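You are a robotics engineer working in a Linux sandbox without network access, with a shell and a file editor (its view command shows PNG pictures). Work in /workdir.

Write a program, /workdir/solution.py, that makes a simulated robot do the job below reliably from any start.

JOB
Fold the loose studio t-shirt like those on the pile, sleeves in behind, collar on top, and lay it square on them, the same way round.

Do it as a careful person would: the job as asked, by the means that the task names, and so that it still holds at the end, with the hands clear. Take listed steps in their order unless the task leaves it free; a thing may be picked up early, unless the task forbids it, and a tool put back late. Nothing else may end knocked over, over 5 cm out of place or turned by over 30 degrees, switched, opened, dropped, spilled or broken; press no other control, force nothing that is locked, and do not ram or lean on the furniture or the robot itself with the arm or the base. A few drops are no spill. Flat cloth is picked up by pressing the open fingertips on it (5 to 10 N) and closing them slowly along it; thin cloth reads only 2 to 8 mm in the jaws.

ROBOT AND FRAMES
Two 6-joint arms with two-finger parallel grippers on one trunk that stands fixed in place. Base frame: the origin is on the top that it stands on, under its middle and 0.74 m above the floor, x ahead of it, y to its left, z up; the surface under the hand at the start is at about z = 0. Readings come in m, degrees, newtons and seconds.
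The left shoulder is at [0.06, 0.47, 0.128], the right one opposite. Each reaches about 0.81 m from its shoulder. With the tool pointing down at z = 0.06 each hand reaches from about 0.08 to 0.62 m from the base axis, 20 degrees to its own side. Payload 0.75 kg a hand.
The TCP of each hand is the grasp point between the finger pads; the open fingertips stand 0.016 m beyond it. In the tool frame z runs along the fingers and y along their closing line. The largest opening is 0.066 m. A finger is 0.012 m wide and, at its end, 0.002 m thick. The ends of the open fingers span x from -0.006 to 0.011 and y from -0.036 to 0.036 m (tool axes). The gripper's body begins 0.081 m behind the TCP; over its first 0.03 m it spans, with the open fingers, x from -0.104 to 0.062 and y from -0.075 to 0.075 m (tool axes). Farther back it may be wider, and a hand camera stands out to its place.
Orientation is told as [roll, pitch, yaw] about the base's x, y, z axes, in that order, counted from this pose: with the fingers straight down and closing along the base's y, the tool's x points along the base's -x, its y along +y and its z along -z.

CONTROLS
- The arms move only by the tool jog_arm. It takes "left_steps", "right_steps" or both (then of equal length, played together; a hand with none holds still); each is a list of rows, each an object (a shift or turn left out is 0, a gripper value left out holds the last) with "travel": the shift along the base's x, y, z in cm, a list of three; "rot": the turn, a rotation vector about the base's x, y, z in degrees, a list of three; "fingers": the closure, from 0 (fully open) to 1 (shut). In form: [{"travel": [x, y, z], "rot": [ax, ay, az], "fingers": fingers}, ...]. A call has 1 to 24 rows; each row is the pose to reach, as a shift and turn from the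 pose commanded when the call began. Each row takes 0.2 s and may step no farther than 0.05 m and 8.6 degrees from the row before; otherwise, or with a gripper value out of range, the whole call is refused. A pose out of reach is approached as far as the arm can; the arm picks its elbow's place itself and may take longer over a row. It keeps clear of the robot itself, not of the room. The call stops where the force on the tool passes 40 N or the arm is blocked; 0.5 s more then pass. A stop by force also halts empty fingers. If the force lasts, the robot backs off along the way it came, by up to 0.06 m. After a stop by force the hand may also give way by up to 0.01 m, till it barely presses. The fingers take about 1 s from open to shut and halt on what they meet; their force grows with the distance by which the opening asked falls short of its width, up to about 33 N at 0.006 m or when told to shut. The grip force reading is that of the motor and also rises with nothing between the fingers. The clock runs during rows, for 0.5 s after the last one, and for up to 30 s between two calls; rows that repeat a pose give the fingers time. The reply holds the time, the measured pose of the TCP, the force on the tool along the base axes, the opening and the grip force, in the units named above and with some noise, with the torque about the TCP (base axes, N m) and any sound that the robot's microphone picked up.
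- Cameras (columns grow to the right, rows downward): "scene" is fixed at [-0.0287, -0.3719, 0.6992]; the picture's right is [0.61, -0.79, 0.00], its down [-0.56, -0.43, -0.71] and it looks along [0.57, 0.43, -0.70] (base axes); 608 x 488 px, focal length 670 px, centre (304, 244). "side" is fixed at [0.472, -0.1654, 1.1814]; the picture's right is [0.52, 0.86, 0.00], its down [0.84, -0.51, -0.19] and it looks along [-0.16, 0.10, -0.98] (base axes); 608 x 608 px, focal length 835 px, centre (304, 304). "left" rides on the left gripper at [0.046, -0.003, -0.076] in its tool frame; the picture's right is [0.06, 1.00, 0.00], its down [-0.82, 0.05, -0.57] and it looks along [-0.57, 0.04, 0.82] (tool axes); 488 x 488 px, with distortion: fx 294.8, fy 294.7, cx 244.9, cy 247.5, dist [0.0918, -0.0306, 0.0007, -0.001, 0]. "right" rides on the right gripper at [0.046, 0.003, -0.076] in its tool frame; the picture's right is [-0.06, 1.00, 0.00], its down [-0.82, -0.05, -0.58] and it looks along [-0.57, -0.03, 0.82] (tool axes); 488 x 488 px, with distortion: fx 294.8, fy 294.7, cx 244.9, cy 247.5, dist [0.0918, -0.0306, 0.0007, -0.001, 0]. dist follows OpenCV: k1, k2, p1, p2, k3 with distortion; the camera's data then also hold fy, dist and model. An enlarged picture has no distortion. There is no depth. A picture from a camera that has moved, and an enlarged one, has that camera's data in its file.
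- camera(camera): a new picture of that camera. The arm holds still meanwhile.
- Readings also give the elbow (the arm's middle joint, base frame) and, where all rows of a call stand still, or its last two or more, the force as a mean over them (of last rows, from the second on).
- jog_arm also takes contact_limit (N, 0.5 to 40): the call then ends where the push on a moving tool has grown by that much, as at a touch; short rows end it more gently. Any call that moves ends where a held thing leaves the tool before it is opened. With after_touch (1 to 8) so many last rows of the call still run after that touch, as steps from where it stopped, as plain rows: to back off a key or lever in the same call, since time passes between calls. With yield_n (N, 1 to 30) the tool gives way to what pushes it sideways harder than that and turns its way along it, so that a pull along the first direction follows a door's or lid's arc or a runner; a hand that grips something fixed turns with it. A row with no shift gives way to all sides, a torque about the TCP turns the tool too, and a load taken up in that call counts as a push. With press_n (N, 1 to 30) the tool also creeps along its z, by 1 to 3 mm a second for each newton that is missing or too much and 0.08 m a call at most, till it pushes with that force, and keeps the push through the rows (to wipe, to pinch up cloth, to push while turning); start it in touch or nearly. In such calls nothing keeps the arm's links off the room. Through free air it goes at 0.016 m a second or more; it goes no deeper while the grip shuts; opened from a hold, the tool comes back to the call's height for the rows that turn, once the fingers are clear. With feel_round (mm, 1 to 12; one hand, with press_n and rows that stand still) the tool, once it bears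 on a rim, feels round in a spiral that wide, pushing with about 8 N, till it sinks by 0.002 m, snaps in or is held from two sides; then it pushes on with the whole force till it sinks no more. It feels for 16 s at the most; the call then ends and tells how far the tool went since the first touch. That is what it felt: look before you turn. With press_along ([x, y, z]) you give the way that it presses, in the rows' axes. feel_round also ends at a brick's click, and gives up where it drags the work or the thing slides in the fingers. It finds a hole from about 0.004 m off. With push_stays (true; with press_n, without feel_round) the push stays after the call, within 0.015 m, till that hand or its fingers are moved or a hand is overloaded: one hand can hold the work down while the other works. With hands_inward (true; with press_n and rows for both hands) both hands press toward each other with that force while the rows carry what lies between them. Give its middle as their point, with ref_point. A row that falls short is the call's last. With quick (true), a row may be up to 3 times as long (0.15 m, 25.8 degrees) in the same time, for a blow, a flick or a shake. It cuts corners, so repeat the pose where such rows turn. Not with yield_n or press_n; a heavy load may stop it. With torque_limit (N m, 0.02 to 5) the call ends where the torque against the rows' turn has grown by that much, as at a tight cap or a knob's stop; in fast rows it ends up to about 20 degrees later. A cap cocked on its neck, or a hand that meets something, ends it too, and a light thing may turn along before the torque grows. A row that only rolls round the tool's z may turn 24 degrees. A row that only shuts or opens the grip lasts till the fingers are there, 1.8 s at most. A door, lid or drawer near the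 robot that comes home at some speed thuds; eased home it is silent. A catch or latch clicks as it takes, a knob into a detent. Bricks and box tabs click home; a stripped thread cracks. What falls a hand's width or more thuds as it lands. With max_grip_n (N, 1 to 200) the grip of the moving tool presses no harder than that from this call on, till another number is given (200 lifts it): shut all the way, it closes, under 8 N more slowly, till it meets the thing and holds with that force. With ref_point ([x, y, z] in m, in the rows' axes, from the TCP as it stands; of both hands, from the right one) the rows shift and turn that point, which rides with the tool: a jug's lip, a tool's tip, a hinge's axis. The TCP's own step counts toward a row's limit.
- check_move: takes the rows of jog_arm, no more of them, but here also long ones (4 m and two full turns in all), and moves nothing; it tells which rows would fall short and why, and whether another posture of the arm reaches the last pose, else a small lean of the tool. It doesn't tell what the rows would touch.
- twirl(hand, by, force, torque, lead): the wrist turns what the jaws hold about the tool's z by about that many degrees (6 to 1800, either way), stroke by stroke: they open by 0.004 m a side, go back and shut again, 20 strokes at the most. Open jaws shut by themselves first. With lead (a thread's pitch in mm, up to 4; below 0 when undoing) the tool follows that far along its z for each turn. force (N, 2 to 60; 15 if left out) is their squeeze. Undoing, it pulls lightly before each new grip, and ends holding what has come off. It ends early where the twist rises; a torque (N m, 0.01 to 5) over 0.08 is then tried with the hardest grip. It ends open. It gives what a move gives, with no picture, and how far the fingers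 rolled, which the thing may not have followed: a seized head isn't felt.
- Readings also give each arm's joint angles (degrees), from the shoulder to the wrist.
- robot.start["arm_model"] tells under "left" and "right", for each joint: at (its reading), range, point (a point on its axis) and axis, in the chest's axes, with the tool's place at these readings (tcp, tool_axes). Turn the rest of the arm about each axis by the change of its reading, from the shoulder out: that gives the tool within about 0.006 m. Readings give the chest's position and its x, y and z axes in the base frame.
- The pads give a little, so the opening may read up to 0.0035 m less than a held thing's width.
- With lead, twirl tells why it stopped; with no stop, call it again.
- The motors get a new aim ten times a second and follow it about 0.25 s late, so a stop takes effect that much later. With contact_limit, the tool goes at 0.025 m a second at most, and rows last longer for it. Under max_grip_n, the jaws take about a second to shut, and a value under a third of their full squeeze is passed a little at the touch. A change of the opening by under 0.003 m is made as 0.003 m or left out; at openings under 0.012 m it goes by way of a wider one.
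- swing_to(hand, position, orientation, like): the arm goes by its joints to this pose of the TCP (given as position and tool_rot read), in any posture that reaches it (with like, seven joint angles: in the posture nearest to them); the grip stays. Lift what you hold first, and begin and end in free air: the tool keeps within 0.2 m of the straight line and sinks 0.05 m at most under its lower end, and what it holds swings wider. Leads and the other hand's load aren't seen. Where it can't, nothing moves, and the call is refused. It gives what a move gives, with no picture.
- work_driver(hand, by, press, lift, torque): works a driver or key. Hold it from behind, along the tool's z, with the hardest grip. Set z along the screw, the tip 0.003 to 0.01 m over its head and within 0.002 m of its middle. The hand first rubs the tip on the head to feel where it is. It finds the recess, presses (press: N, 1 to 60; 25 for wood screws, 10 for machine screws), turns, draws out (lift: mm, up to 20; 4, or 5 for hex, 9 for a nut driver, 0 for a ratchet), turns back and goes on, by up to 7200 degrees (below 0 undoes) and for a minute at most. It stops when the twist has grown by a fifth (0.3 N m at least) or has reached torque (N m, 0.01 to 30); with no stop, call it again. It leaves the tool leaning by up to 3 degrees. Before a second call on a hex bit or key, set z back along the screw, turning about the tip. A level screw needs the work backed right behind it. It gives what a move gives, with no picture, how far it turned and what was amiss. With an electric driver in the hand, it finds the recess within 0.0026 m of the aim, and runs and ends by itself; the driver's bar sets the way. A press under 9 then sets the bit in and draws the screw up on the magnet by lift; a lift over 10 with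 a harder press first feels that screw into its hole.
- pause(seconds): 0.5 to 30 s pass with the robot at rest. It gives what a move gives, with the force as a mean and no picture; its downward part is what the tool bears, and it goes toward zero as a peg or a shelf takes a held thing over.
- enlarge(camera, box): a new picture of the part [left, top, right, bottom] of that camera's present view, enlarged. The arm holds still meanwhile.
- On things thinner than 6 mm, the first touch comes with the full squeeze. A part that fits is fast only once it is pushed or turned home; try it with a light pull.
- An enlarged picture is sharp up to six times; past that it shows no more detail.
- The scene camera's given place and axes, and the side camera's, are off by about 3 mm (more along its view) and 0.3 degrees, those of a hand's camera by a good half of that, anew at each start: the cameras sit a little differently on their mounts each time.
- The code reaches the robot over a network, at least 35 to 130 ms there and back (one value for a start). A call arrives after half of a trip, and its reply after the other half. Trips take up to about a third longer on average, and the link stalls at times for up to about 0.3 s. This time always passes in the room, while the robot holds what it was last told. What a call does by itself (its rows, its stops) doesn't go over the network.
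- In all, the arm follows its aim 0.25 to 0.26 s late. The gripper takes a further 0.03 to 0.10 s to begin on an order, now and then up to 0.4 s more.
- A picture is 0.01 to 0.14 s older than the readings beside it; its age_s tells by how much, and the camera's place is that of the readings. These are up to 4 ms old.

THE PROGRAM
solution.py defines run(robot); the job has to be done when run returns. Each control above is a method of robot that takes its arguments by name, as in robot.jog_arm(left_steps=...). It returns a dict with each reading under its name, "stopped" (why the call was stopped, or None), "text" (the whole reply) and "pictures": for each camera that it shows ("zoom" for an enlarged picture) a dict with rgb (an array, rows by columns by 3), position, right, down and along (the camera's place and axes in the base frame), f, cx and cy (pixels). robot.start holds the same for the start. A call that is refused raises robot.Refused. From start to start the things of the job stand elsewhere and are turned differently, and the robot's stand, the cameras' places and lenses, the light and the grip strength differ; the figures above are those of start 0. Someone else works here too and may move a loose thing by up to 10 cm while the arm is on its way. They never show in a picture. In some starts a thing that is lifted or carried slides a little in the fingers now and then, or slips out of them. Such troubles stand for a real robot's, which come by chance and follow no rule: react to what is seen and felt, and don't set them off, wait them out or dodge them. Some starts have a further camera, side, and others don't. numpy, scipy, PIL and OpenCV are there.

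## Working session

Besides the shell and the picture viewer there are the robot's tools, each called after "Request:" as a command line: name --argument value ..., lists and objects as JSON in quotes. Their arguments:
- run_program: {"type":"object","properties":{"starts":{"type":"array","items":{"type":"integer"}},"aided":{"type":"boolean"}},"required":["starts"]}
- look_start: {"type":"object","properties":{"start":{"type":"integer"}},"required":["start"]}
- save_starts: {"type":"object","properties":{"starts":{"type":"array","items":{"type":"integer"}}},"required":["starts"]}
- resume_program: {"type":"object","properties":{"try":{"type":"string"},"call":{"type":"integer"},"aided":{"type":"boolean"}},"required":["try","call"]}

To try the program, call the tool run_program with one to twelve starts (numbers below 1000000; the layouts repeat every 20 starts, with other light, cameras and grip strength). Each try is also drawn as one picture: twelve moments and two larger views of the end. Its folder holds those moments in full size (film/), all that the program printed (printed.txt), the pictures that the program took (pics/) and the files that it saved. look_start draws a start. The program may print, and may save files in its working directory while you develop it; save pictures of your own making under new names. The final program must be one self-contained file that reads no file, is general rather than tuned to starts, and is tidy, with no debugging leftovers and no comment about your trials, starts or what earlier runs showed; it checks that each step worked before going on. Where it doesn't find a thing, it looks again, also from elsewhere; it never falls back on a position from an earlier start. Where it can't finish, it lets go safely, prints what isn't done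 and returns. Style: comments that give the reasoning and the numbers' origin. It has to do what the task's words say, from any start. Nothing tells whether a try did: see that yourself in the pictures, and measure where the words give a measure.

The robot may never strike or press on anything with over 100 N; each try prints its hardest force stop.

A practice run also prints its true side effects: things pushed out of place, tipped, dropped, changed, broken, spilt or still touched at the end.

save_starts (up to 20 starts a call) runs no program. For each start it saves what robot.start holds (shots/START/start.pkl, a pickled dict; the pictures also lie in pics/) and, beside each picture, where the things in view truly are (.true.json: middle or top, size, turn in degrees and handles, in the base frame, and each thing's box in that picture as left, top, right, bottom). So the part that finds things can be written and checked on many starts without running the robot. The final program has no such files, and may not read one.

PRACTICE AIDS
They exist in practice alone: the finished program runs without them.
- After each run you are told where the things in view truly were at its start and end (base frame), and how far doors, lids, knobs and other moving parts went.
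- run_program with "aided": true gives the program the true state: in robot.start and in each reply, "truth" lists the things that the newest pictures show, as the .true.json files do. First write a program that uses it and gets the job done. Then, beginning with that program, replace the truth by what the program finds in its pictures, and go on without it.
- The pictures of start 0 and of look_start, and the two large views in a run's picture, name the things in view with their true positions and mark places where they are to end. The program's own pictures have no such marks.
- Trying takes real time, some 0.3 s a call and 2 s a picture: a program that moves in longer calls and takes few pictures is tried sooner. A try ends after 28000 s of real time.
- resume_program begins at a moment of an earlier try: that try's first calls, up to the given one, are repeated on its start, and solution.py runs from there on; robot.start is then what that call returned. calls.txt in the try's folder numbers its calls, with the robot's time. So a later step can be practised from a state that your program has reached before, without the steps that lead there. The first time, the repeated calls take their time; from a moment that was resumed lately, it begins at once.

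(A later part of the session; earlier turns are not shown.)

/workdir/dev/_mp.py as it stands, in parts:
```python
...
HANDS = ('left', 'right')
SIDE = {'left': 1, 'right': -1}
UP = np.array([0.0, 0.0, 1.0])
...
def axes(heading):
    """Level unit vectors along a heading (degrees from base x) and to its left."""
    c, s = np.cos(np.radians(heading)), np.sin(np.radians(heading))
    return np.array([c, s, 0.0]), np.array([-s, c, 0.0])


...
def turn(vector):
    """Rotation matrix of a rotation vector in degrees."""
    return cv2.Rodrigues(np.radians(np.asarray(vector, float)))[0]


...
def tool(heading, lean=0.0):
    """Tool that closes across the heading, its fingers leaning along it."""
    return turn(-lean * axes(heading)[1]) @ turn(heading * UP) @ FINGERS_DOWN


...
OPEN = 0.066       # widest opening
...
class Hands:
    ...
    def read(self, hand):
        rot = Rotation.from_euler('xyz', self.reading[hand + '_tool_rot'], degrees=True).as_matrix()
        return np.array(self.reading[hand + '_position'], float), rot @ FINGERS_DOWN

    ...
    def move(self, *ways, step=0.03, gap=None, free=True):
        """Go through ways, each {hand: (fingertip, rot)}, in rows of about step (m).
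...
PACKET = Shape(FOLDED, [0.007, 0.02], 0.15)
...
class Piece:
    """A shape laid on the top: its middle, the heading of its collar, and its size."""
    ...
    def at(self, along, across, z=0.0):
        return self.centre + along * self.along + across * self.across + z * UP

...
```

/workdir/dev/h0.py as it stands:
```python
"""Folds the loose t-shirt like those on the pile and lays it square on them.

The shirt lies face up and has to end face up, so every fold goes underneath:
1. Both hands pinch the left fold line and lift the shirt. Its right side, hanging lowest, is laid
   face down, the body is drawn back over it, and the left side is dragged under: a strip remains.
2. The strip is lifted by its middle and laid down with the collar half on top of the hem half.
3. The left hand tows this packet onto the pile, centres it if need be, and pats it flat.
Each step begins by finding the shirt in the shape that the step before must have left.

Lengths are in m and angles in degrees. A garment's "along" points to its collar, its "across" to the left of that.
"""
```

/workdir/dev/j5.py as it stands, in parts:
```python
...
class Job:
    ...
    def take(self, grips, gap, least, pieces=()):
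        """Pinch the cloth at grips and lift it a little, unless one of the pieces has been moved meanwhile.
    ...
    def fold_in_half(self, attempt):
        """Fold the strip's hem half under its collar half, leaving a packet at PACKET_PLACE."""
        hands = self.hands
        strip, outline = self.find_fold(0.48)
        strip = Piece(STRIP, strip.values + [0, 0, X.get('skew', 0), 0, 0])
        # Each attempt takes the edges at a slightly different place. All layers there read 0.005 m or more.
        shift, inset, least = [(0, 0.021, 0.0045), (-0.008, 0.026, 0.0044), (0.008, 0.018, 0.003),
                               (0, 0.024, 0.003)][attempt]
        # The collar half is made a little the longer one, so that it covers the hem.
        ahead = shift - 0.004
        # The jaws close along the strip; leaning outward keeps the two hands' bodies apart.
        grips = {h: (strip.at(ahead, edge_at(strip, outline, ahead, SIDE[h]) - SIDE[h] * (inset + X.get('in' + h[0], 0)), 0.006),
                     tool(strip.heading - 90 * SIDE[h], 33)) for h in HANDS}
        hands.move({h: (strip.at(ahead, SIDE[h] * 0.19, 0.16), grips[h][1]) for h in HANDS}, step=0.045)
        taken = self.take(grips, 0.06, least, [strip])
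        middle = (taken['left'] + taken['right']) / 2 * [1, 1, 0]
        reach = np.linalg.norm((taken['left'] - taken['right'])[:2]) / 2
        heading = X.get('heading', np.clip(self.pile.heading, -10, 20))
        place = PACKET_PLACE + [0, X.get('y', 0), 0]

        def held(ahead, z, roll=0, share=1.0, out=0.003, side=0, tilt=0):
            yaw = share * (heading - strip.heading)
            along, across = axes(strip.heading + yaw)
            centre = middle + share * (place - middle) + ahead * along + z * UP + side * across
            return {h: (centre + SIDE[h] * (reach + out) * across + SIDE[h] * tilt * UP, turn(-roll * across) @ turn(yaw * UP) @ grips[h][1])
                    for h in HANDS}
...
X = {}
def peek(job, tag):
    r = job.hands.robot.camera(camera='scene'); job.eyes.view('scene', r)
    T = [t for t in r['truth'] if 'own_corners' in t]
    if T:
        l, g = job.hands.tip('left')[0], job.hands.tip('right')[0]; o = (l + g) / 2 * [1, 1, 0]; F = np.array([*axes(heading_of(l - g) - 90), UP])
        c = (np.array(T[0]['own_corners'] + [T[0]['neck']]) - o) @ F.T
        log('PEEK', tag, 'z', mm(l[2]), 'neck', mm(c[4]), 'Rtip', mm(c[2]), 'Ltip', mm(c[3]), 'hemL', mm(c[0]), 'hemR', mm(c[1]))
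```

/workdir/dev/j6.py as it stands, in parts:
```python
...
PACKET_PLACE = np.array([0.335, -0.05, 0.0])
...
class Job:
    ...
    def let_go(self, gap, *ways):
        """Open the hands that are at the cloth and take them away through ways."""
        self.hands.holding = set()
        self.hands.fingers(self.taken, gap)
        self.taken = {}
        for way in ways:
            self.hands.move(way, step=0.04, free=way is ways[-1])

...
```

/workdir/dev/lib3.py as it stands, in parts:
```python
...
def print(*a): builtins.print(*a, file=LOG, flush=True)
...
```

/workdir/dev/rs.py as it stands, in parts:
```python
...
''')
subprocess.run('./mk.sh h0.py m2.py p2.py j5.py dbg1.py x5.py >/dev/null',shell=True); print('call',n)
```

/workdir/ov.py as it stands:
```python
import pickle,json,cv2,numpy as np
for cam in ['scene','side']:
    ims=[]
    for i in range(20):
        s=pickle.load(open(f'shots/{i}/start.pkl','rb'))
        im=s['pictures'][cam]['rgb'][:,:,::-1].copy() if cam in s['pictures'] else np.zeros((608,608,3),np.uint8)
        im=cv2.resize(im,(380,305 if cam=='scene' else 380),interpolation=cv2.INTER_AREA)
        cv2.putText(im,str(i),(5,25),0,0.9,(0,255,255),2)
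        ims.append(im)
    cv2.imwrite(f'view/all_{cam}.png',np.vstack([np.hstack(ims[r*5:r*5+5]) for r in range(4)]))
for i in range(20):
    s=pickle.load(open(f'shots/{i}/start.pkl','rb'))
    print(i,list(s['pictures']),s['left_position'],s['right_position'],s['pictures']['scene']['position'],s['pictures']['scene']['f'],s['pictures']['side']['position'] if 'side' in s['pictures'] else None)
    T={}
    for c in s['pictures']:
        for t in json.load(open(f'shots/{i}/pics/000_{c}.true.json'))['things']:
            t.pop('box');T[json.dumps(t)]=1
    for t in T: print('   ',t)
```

View /workdir/view/m.png

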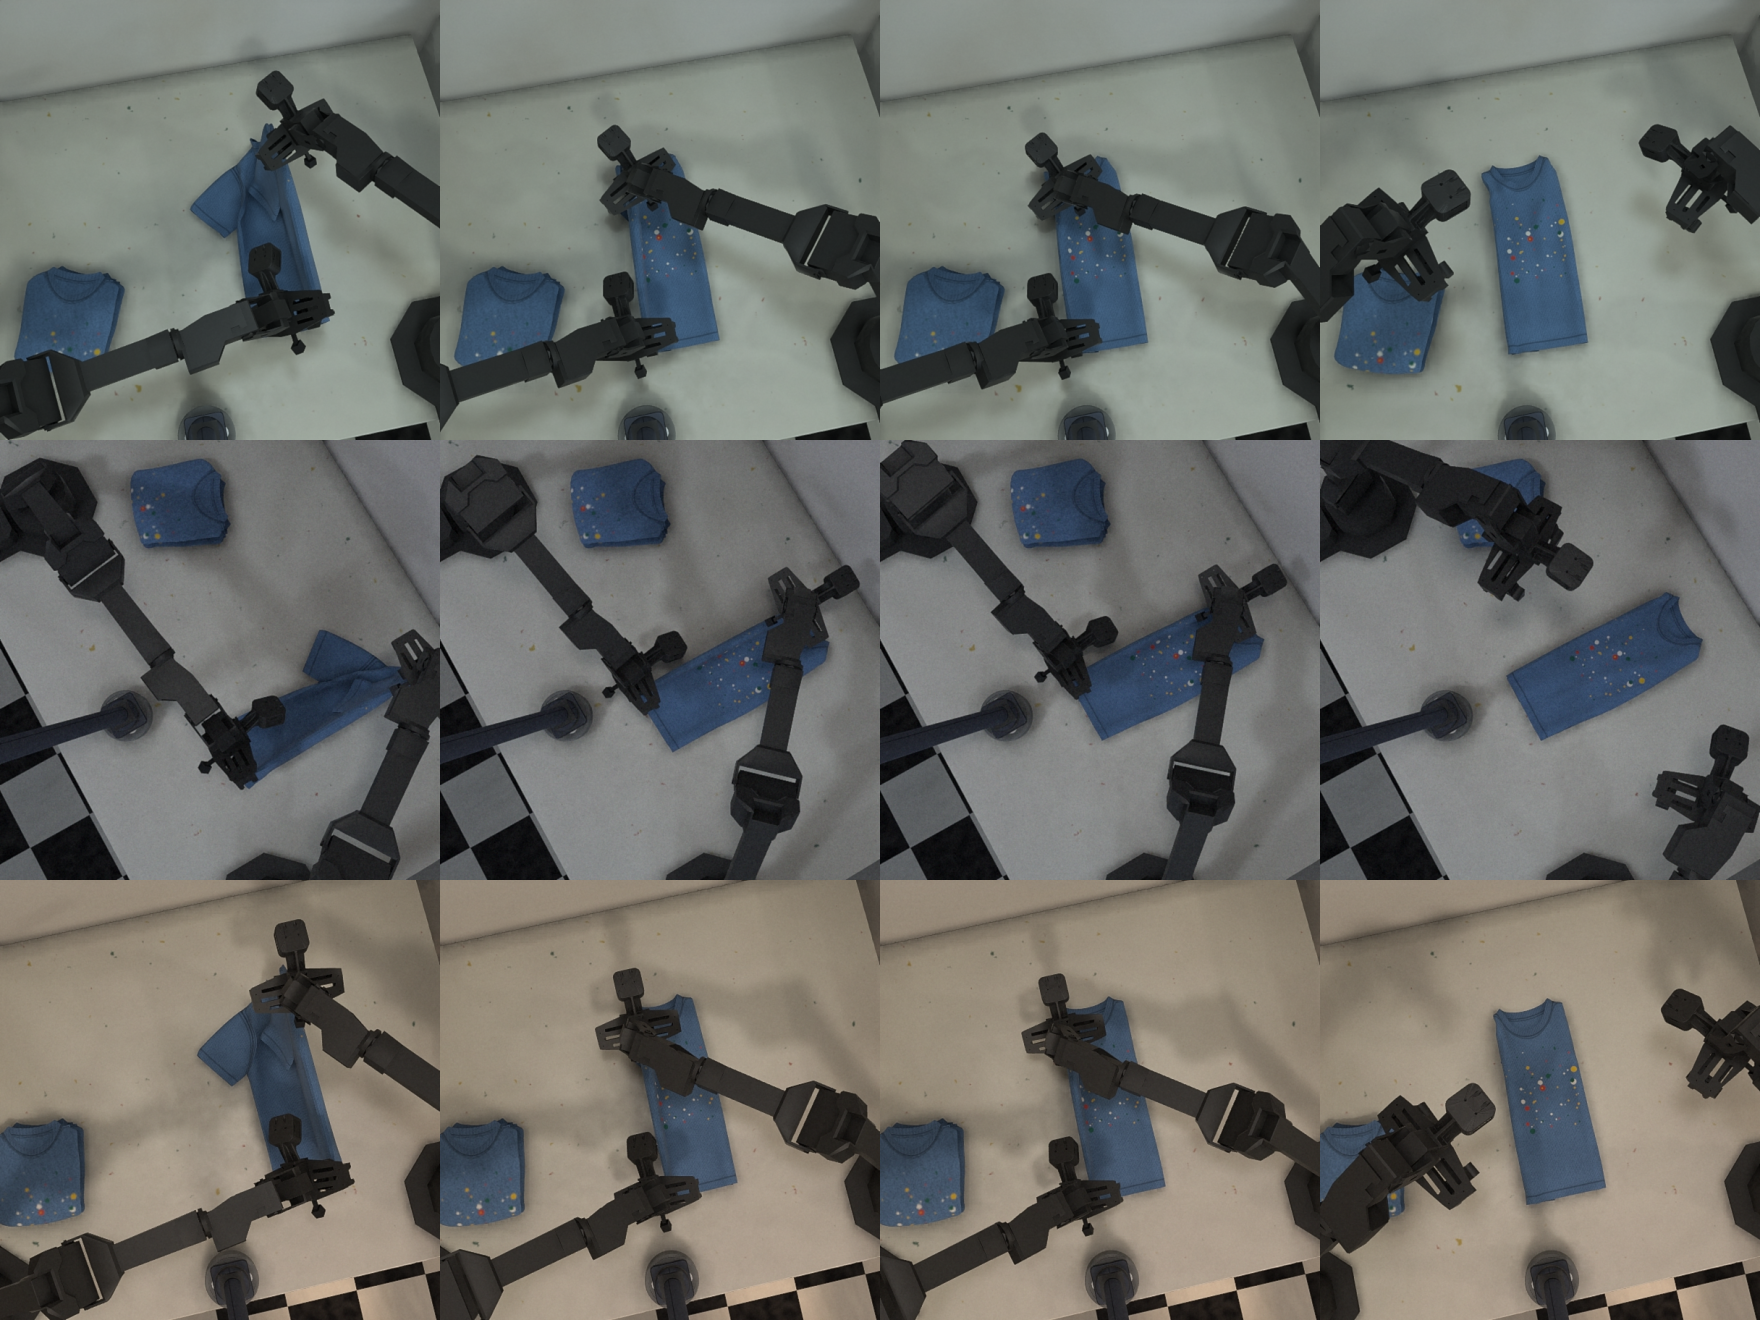

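```bash
cd /workdir/dev && python3 - <<'E'
s=open('j5.py').read()
s=s.replace("ahead = shift - 0.004","ahead = shift - 0.004 + X.get('shift', 0)")
s=s.replace("tool(strip.heading - 90 * SIDE[h], 33))","tool(strip.heading - 90 * SIDE[h], X.get('lean', 33)))")
s=s.replace("X.get('heading', np.clip(self.pile.heading, -10, 20))","X.get('heading', np.clip(self.pile.heading, 0, 20))")
s=s.replace("self.take(grips, 0.06, least, [strip])","self.take(grips, X.get('gap', 0.06), least, [strip])")
open('j7.py','w').write(s)
E
sed -i 's/p2.py j5.py/p2.py j7.py/' rs.py; sed -n '/def fold_in_half/,/def lay_on_pile/p' j7.py; python3 rs.py 040 1622 'dict(shift=0.02,inl=0.032,inr=0.03,lean=38)'
```

```text
    def fold_in_half(self, attempt):
        """Fold the strip's hem half under its collar half, leaving a packet at PACKET_PLACE."""
        hands = self.hands
        strip, outline = self.find_fold(0.48)
        strip = Piece(STRIP, strip.values + [0, 0, X.get('skew', 0), 0, 0])
        # Each attempt takes the edges at a slightly different place. All layers there read 0.005 m or more.
        shift, inset, least = [(0, 0.021, 0.0045), (-0.008, 0.026, 0.0044), (0.008, 0.018, 0.003),
                               (0, 0.024, 0.003)][attempt]
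        # The collar half is made a little the longer one, so that it covers the hem.
        ahead = shift - 0.004 + X.get('shift', 0)
        # The jaws close along the strip; leaning outward keeps the two hands' bodies apart.
        grips = {h: (strip.at(ahead, edge_at(strip, outline, ahead, SIDE[h]) - SIDE[h] * (inset + X.get('in' + h[0], 0)), 0.006),
                     tool(strip.heading - 90 * SIDE[h], X.get('lean', 33))) for h in HANDS}
        hands.move({h: (strip.at(ahead, SIDE[h] * 0.19, 0.16), grips[h][1]) for h in HANDS}, step=0.045)
        taken = self.take(grips, X.get('gap', 0.06), least, [strip])
        middle = (taken['left'] + taken['right']) / 2 * [1, 1, 0]
        reach = np.linalg.norm((taken['left'] - taken['right'])[:2]) / 2
        heading = X.get('heading', np.clip(self.pile.heading, 0, 20))
        place = PACKET_PLACE + [0, X.get('y', 0), 0]

        def held(ahead, z, roll=0, share=1.0, out=0.003, side=0, tilt=0):
            yaw = share * (heading - strip.heading)
            along, across = axes(strip.heading + yaw)
            centre = middle + share * (place - middle) + ahead * along + z * UP + side * across
            return {h: (centre + SIDE[h] * (reach + out) * across + SIDE[h] * tilt * UP, turn(-roll * across) @ turn(yaw * UP) @ grips[h][1])
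                    for h in HANDS}
        up = [held(*p) for p in X.get('up', [(0.07, 0.085, 0, 0.3), (0.16, 0.125, 0, 0.6), (0.23, 0.17), (0.2, 0.215)])]
        down = [held(*p) for p in X.get('down', [(0.175, 0.185), (0.1, 0.155, 4), (0.02, 0.11, 9), (-0.06, 0.042, 12)])]
        if X.get('peek'):
            peek(self, 'pinched')
            for w in up + down: hands.move(w, free=w is not down[-1]); peek(self, 'way')
        else:
            hands.move(*up); peek(self, 'top')
            hands.move(*down, step=0.049, free=False)
        # The fingers leave backward, which draws the pleat out into a plain fold.
        self.let_go(0.03, held(-0.11, 0.047, 12), held(-0.11, 0.087, 12, out=0.017), held(-0.11, 0.152, 12, out=0.1))
        self.fold = Piece(PACKET, [*place[:2], heading, *PACKET.size])

    def lay_on_pile(self, attempt):
call 31
```

Request:
resume_program --try "040_start1622" --call 31 --aided true

```text
start 1622: the program ran to its end; ended at 84 s after 29 calls; force stops 0; side effects: none; picture: runs/061_start1622/film.png
truly, at the start (base frame, m): blue studio t-shirt middle [0.302, -0.11, 0.002], its own corners (two of the hem, then the upper outer ends) [[0.106, 0.053, 0.002], [0.088, -0.248, 0.002], [0.388, -0.346, 0.003], [0.417, 0.113, 0.003]], the middle of its top edge [0.482, -0.121, 0.002], 100% lying open; folded blue t-shirt middle [0.308, 0.332, 0.03], turned -111.0 degrees; folded blue t-shirt middle [0.307, 0.323, 0.01], turned -113.0 degrees
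truly, at the end (base frame, m): blue studio t-shirt middle [0.323, -0.048, 0.013], its own corners (two of the hem, then the upper outer ends) [[0.437, -0.022, 0.016], [0.424, -0.077, 0.013], [0.331, 0.0, 0.011], [0.348, -0.099, 0.023]], the middle of its top edge [0.415, -0.045, 0.017], 26% lying open; folded blue t-shirt middle [0.308, 0.332, 0.03], turned -111.0 degrees; folded blue t-shirt middle [0.307, 0.323, 0.01], turned -113.0 degrees
S 387 157
pinch 0.0063 0.0067
P 187 172
```

```bash
cd /workdir/dev; OMP_NUM_THREADS=1 python3 rr.py 61 61 | cut -c1-200; python3 - <<'E'
import cv2,numpy as np,glob
fs=sorted(glob.glob('/workdir/runs/061_start1622/film/*.png')); print([f[-10:] for f in fs])
a=cv2.imread('/workdir/view/m.png'); a=cv2.resize(a,(400,400)); sc=sorted(glob.glob('/workdir/runs/061_start1622/pics/*scene.png')); print(sc)
ims=[a]+[cv2.resize(cv2.imread(f),(500,400)) for f in sc[-3:-1]]
cv2.imwrite('/workdir/view/m.png',np.hstack(ims))
E
```

```text
61 1622 P 187 172 0.0063 0.0067 top R,L 51 -54 | R,L 43 -56 hem -22 25 -10 -31 neck 1 top 37 {'shift': 0.02, 'inl': 0.032, 'inr': 0.03, 
['00_46s.png', '01_49s.png', '02_49s.png', '03_56s.png', '04_56s.png', '05_68s.png', '06_68s.png', '07_73s.png', '08_79s.png', '09_82s.png', '10_82s.png', '11_84s.png']
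['/workdir/runs/061_start1622/pics/041_scene.png', '/workdir/runs/061_start1622/pics/048_scene.png', '/workdir/runs/061_start1622/pics/058_scene.png', '/workdir/runs/061_start1622/pics/067_scene.png']
```

View /workdir/view/m.png

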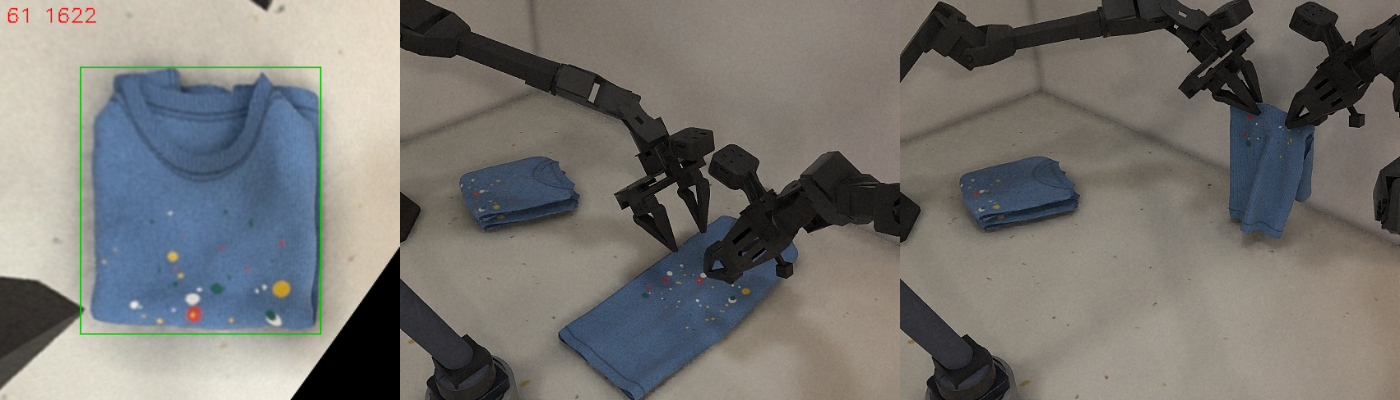

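```bash
cd /workdir/dev && python3 rs.py 040 1622 'dict(shift=0.008,inl=0.032,inr=0.03,lean=38)'
```

```text
call 31
```

Request:
resume_program --try "040_start1622" --call 31 --aided true

```text
start 1622: the program ran to its end; ended at 85 s after 29 calls; force stops 0; side effects: none; picture: runs/062_start1622/film.png
truly, at the start (base frame, m): blue studio t-shirt middle [0.302, -0.11, 0.002], its own corners (two of the hem, then the upper outer ends) [[0.106, 0.053, 0.002], [0.088, -0.248, 0.002], [0.388, -0.346, 0.003], [0.417, 0.113, 0.003]], the middle of its top edge [0.482, -0.121, 0.002], 100% lying open; folded blue t-shirt middle [0.308, 0.332, 0.03], turned -111.0 degrees; folded blue t-shirt middle [0.307, 0.323, 0.01], turned -113.0 degrees
truly, at the end (base frame, m): blue studio t-shirt middle [0.326, -0.049, 0.014], its own corners (two of the hem, then the upper outer ends) [[0.426, -0.019, 0.015], [0.408, -0.089, 0.017], [0.377, -0.04, 0.015], [0.363, -0.095, 0.019]], the middle of its top edge [0.429, -0.038, 0.014], 27% lying open; folded blue t-shirt middle [0.308, 0.332, 0.03], turned -111.0 degrees; folded blue t-shirt middle [0.307, 0.323, 0.01], turned -113.0 degrees
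S 387 157
pinch 0.0076 0.0059
P 192 177
```

```bash
cd /workdir/dev && python3 rs.py 040 1622 'dict(shift=0.014,inl=0.032,inr=0.012,lean=38)'
```

```text
call 31
```

Request:
resume_program --try "040_start1622" --call 31 --aided true

```text
start 1622: the program ran to its end; ended at 80 s after 29 calls; force stops 0; side effects: none; picture: runs/063_start1622/film.png
truly, at the start (base frame, m): blue studio t-shirt middle [0.302, -0.11, 0.002], its own corners (two of the hem, then the upper outer ends) [[0.106, 0.053, 0.002], [0.088, -0.248, 0.002], [0.388, -0.346, 0.003], [0.417, 0.113, 0.003]], the middle of its top edge [0.482, -0.121, 0.002], 100% lying open; folded blue t-shirt middle [0.308, 0.332, 0.03], turned -111.0 degrees; folded blue t-shirt middle [0.307, 0.323, 0.01], turned -113.0 degrees
truly, at the end (base frame, m): blue studio t-shirt middle [0.325, -0.041, 0.012], its own corners (two of the hem, then the upper outer ends) [[0.433, -0.004, 0.013], [0.423, -0.071, 0.012], [0.36, -0.019, 0.007], [0.355, -0.09, 0.016]], the middle of its top edge [0.421, -0.041, 0.015], 28% lying open; folded blue t-shirt middle [0.308, 0.332, 0.03], turned -111.0 degrees; folded blue t-shirt middle [0.307, 0.323, 0.01], turned -113.0 degrees
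S 387 157
pinch 0.0059 0.0059
P 188 178
```

```bash
cd /workdir/dev && python3 rs.py 040 1622 'dict(shift=0.014,inl=0.015,inr=0.035,lean=38)'
```

```text
call 31
```

Request:
resume_program --try "040_start1622" --call 31 --aided true

```text
start 1622: the program ran to its end; ended at 85 s after 29 calls; force stops 0; side effects: none; picture: runs/064_start1622/film.png
truly, at the start (base frame, m): blue studio t-shirt middle [0.302, -0.11, 0.002], its own corners (two of the hem, then the upper outer ends) [[0.106, 0.053, 0.002], [0.088, -0.248, 0.002], [0.388, -0.346, 0.003], [0.417, 0.113, 0.003]], the middle of its top edge [0.482, -0.121, 0.002], 100% lying open; folded blue t-shirt middle [0.308, 0.332, 0.03], turned -111.0 degrees; folded blue t-shirt middle [0.307, 0.323, 0.01], turned -113.0 degrees
truly, at the end (base frame, m): blue studio t-shirt middle [0.324, -0.054, 0.012], its own corners (two of the hem, then the upper outer ends) [[0.428, 0.025, 0.009], [0.425, -0.089, 0.011], [0.365, -0.035, 0.005], [0.356, -0.1, 0.015]], the middle of its top edge [0.419, -0.039, 0.007], 28% lying open; folded blue t-shirt middle [0.308, 0.332, 0.03], turned -111.0 degrees; folded blue t-shirt middle [0.307, 0.323, 0.01], turned -113.0 degrees
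S 387 157
pinch 0.0069 0.0071
P 188 176
```

```bash
cd /workdir/dev; OMP_NUM_THREADS=1 python3 rr.py 61 64 | cut -c1-200
```

```text
61 1622 P 187 172 0.0063 0.0067 top R,L 51 -54 | R,L 43 -56 hem -22 25 -10 -31 neck 1 top 37 {'shift': 0.02, 'inl': 0.032, 'inr': 0.03, 
62 1622 P 192 177 0.0076 0.0059 top R,L 15 -53 | R,L -5 -60 hem 4 30 19 -41 neck 11 top 43 {'shift': 0.008, 'inl': 0.032, 'inr': 0.03,
63 1622 P 188 178 0.0059 0.0059 top R,L 18 -56 | R,L 17 -55 hem -9 43 -5 -25 neck 5 top 36 {'shift': 0.014, 'inl': 0.032, 'inr': 0.012
64 1622 P 188 176 0.0069 0.0071 top R,L 21 -44 | R,L 6 -59 hem -11 75 -4 -39 neck 11 top 42 {'shift': 0.014, 'inl': 0.015, 'inr': 0.035
```

View /workdir/view/m.png

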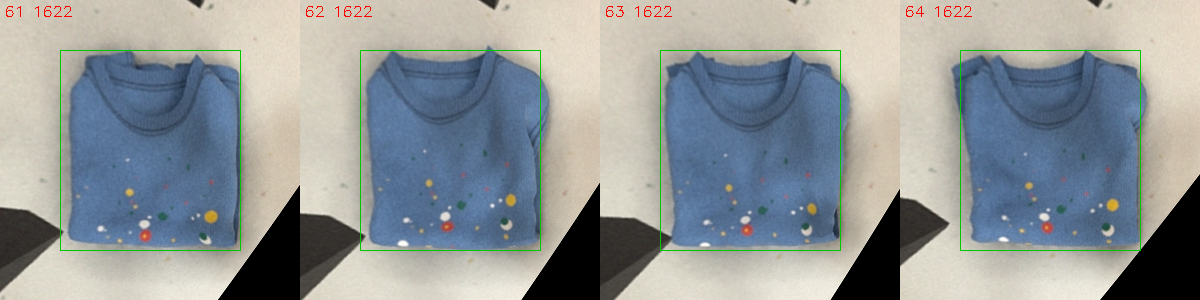

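```bash
cd /workdir/dev && python3 rs.py 040 1622 'dict(shift=0.027,inl=0.032,inr=0.03,lean=38,peek=1,up=[(0.07,0.085,0,0.3),(0.16,0.125,0,0.6),(0.21,0.18),(0.17,0.23)],down=[(0.15,0.2),(0.095,0.16),(0.14,0.15),(0.1,0.135,4),(0.035,0.1,9),(-0.035,0.042,12)])'
```

```text
call 31
```

Request:
resume_program --try "040_start1622" --call 31 --aided true

```text
start 1622: the program ran to its end; ended at 89 s after 47 calls; force stops 0; side effects: none; picture: runs/065_start1622/film.png
truly, at the start (base frame, m): blue studio t-shirt middle [0.302, -0.11, 0.002], its own corners (two of the hem, then the upper outer ends) [[0.106, 0.053, 0.002], [0.088, -0.248, 0.002], [0.388, -0.346, 0.003], [0.417, 0.113, 0.003]], the middle of its top edge [0.482, -0.121, 0.002], 100% lying open; folded blue t-shirt middle [0.308, 0.332, 0.03], turned -111.0 degrees; folded blue t-shirt middle [0.307, 0.323, 0.01], turned -113.0 degrees
truly, at the end (base frame, m): blue studio t-shirt middle [0.347, -0.045, 0.015], its own corners (two of the hem, then the upper outer ends) [[0.464, 0.006, 0.01], [0.449, -0.082, 0.011], [0.355, 0.004, 0.011], [0.371, -0.095, 0.024]], the middle of its top edge [0.438, -0.037, 0.015], 25% lying open; folded blue t-shirt middle [0.308, 0.332, 0.03], turned -111.0 degrees; folded blue t-shirt middle [0.307, 0.323, 0.01], turned -113.0 degrees
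S 387 157
pinch 0.0071 0.005
P 183 176
```

```bash
cd /workdir/dev; OMP_NUM_THREADS=1 python3 rr.py 65 65 | cut -c1-200; grep PEEK ../runs/065*/log.txt; cat > pk2.py <<'E'
import cv2,numpy as np,glob,sys
d=glob.glob(f'/workdir/runs/{int(sys.argv[1]):03d}_*')[0]
a=cv2.resize(cv2.imread('/workdir/view/m.png'),(300,300)); sc=sorted(glob.glob(d+'/pics/*scene.png'))[2:-1]; ims=[]
for f in sc:
    im=cv2.imread(f); b=(im[...,0].astype(int)-im[...,2]>12); n,l,st,c=cv2.connectedComponentsWithStats(b.astype(np.uint8)); k=max([i for i in range(1,n) if st[i,4]>1500],key=lambda i:c[i,0])
    im=cv2.resize(cv2.getRectSubPix(im,(260,260),tuple(map(float,c[k]))),(300,300)); ims.append(np.clip(im*(215/np.percentile(im,90)),0,255).astype(np.uint8))
ims.append(a)
while len(ims)%6: ims.append(a*0)
cv2.imwrite('/workdir/view/m.png',np.vstack([np.hstack(ims[i:i+6]) for i in range(0,len(ims),6)]))
E
python3 pk2.py 65
```

```text
65 1622 P 183 176 0.0071 0.005 top R,L 0 0 | R,L 41 -58 hem -26 46 -11 -42 neck 4 top 41 {'shift': 0.027, 'inl': 0.032, 'inr': 0.03,
PEEK pinched z [37] neck [131   4   2] Rtip [45 56  1] Ltip [ 60 -52  20] hemL [-193   25    2] hemR [-187   -1    2]
PEEK way z [86] neck [85 -3  2] Rtip [ 3 55 21] Ltip [ 12 -51  20] hemL [-168   13    2] hemR [-163  -12    1]
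PEEK way z [126] neck [53  3  2] Rtip [-1 53 61] Ltip [  6 -51  51] hemL [-130    9    2] hemR [-128  -18    2]
PEEK way z [174] neck [15  5 33] Rtip [  7  51 109] Ltip [ 16 -53 107] hemL [-73   6   2] hemR [-58  -9   2]
PEEK way z [230] neck [14 13 88] Rtip [  5  54 166] Ltip [ 15 -50 154] hemL [-6 10 21] hemR [-23 -18  33]
PEEK way z [204] neck [16 16 60] Rtip [  2  55 139] Ltip [ 12 -49 124] hemL [ 1 25  2] hemR [-20 -27   4]
PEEK way z [157] neck [42  9 20] Rtip [-3 51 88] Ltip [ 11 -48  81] hemL [59 30  2] hemR [ 33 -29   2]
PEEK way z [152] neck [27 15  8] Rtip [-6 54 84] Ltip [ 12 -46  71] hemL [16 28  2] hemR [-10 -31   2]
PEEK way z [133] neck [58  9  2] Rtip [ 2 51 63] Ltip [ 23 -48  59] hemL [54 29  2] hemR [ 28 -31   2]
PEEK way z [102] neck [105   9   6] Rtip [27 51 38] Ltip [ 49 -46  44] hemL [116  36   2] hemR [ 95 -33   4]
PEEK way z [41] neck [138  13  15] Rtip [54 53 13] Ltip [ 70 -45  24] hemL [164  55  11] hemR [149 -32  12]
```

View /workdir/view/m.png

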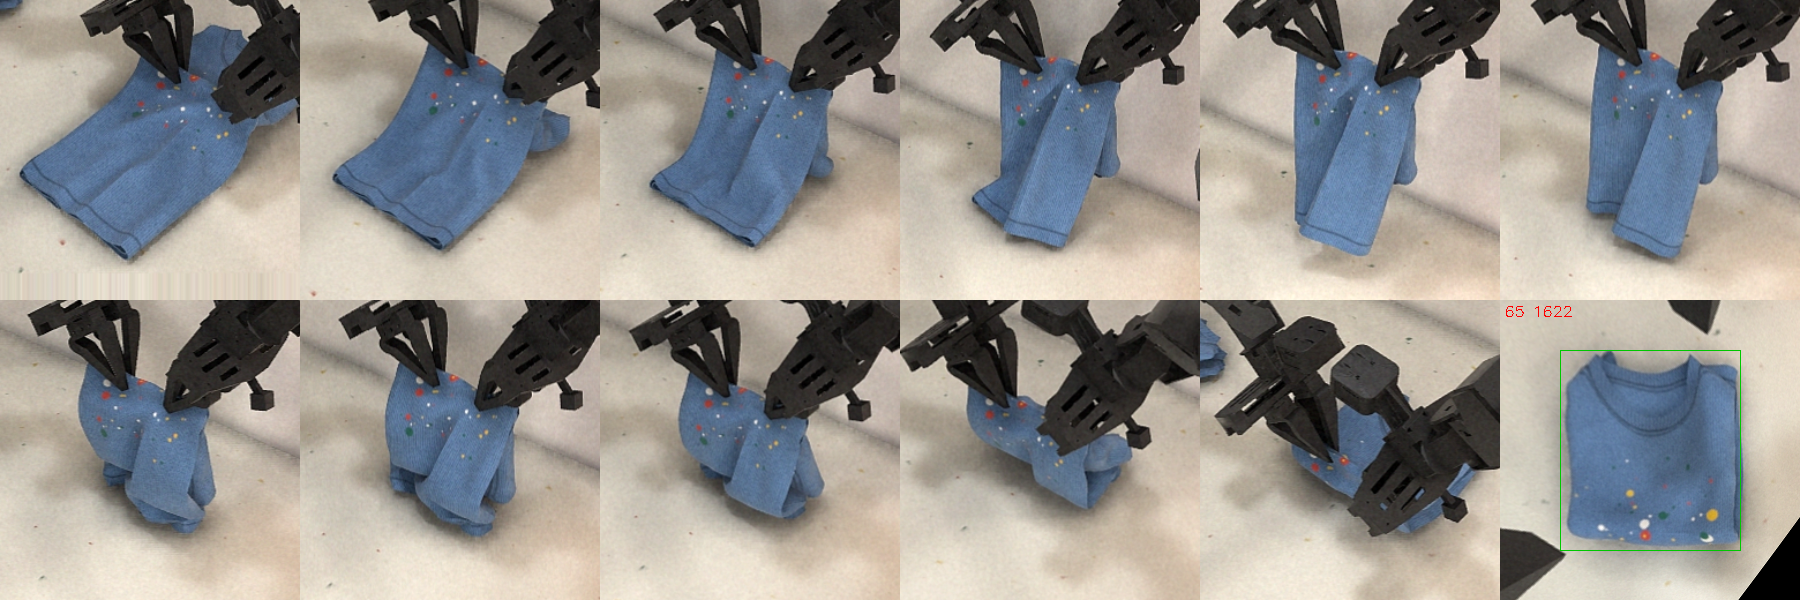

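```bash
cd /workdir/dev && python3 - <<'E'
s=open('j7.py').read()
a=s.index("        # The collar half is made a little the longer one"); b=s.index("        self.fold = Piece(PACKET, [*place[:2]")
s=s[:a]+'''        ahead = shift + X.get('a', 0.02)
        aside = {'left': X.get('yl', 0.025), 'right': X.get('yr', -0.035)}
        grips = {h: (strip.at(ahead, aside[h], 0.006), tool(strip.heading - 90 * SIDE[h], X.get('lean', 36))) for h in HANDS}
        hands.move({h: (strip.at(ahead, SIDE[h] * 0.19, 0.16), grips[h][1]) for h in HANDS}, step=0.045)
        taken = self.take(grips, X.get('gap', OPEN), least, [strip])
        middle = (taken['left'] + taken['right']) / 2 * [1, 1, 0]
        reach = np.linalg.norm((taken['left'] - taken['right'])[:2]) / 2
        heading = X.get('heading', np.clip(self.pile.heading, 0, 20))
        place = PACKET_PLACE + [0, X.get('y', 0), 0]

        def held(ahead, z, roll=0, share=1.0, out=0, side=0, tilt=0):
            yaw = share * (heading - strip.heading)
            along, across = axes(strip.heading + yaw)
            centre = middle + share * (place - middle) + ahead * along + z * UP + side * across
            return {h: (centre + SIDE[h] * (reach + out + X.get('out', 0.005)) * across + SIDE[h] * tilt * UP, turn(-roll * across) @ turn(yaw * UP) @ grips[h][1])
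                    for h in HANDS}
        up = [held(*p) for p in X.get('up', [(0.07, 0.085, 0, 0.3), (0.16, 0.125, 0, 0.6), (0.21, 0.175), (0.18, 0.22)])]
        D = X.get('down', [(0.14, 0.195), (0.07, 0.172), (0.105, 0.157), (0.07, 0.135, 4), (0.02, 0.095, 9), (-0.015, 0.042, 12)])
        down = [held(*p) for p in D]
        if X.get('peek'):
            hands.move(*up); peek(self, 'top')
            for w in down: hands.move(w, free=w is not down[-1]); peek(self, 'way')
        else:
            hands.move(*up); peek(self, 'top')
            hands.move(*down, step=X.get('step', 0.03), free=False)
        # The fingers leave backward, which draws the pleat out into a plain fold.
        back, roll = D[-1][0] - X.get('back', 0.06), D[-1][2]
        self.let_go(0.03, held(back, 0.047, roll), held(back, 0.087, roll, out=0.017), held(back, 0.152, roll, out=0.12))
'''+s[b:]
open('j7.py','w').write(s)
E
python3 rs.py 040 1622 'dict(peek=1)'
```

```text
call 31
```

Request:
resume_program --try "040_start1622" --call 31 --aided true

```text
start 1622: the program ran to its end; ended at 95 s after 40 calls; force stops 0; side effects: none; picture: runs/066_start1622/film.png
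truly, at the start (base frame, m): blue studio t-shirt middle [0.302, -0.11, 0.002], its own corners (two of the hem, then the upper outer ends) [[0.106, 0.053, 0.002], [0.088, -0.248, 0.002], [0.388, -0.346, 0.003], [0.417, 0.113, 0.003]], the middle of its top edge [0.482, -0.121, 0.002], 100% lying open; folded blue t-shirt middle [0.308, 0.332, 0.03], turned -111.0 degrees; folded blue t-shirt middle [0.307, 0.323, 0.01], turned -113.0 degrees
truly, at the end (base frame, m): blue studio t-shirt middle [0.346, -0.047, 0.018], its own corners (two of the hem, then the upper outer ends) [[0.434, -0.02, 0.012], [0.421, -0.08, 0.008], [0.364, 0.002, 0.009], [0.385, -0.097, 0.035]], the middle of its top edge [0.447, -0.043, 0.007], 24% lying open; folded blue t-shirt middle [0.308, 0.332, 0.03], turned -111.0 degrees; folded blue t-shirt middle [0.307, 0.323, 0.01], turned -113.0 degrees
S 387 157
pinch 0.0073 0.0078
P 179 167
```

```bash
cd /workdir/dev; OMP_NUM_THREADS=1 python3 rr.py 66 66 | cut -c1-200; grep PEEK ../runs/066*/log.txt; python3 pk2.py 66
```

```text
66 1622 P 179 167 0.0073 0.0078 top R,L 50 -57 | R,L 48 -52 hem 12 20 27 -39 neck -3 top 49 {'peek': 1}
PEEK top z [215] neck [30  4 73] Rtip [  8  54 151] Ltip [ 18 -53 140] hemL [-8  1 18] hemR [-14 -21  32]
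PEEK way z [198] neck [18 15 52] Rtip [  0  56 133] Ltip [  8 -49 115] hemL [-17  20   2] hemR [-44 -18  12]
PEEK way z [173] neck [28 17 29] Rtip [ -2  57 107] Ltip [ 11 -46  90] hemL [44 31  9] hemR [ 29 -28   8]
PEEK way z [159] neck [32 19 15] Rtip [-2 57 94] Ltip [ 11 -45  74] hemL [10 31  9] hemR [ -9 -25   9]
PEEK way z [134] neck [54 17  2] Rtip [ 1 56 68] Ltip [ 17 -47  53] hemL [38 34 14] hemR [ 18 -28  11]
PEEK way z [96] neck [104  13   2] Rtip [16 55 31] Ltip [ 49 -45  34] hemL [85 32 10] hemR [ 68 -27   5]
PEEK way z [42] neck [136   8   5] Rtip [50 52  9] Ltip [ 73 -46  34] hemL [119  29  12] hemR [102 -29   7]
```

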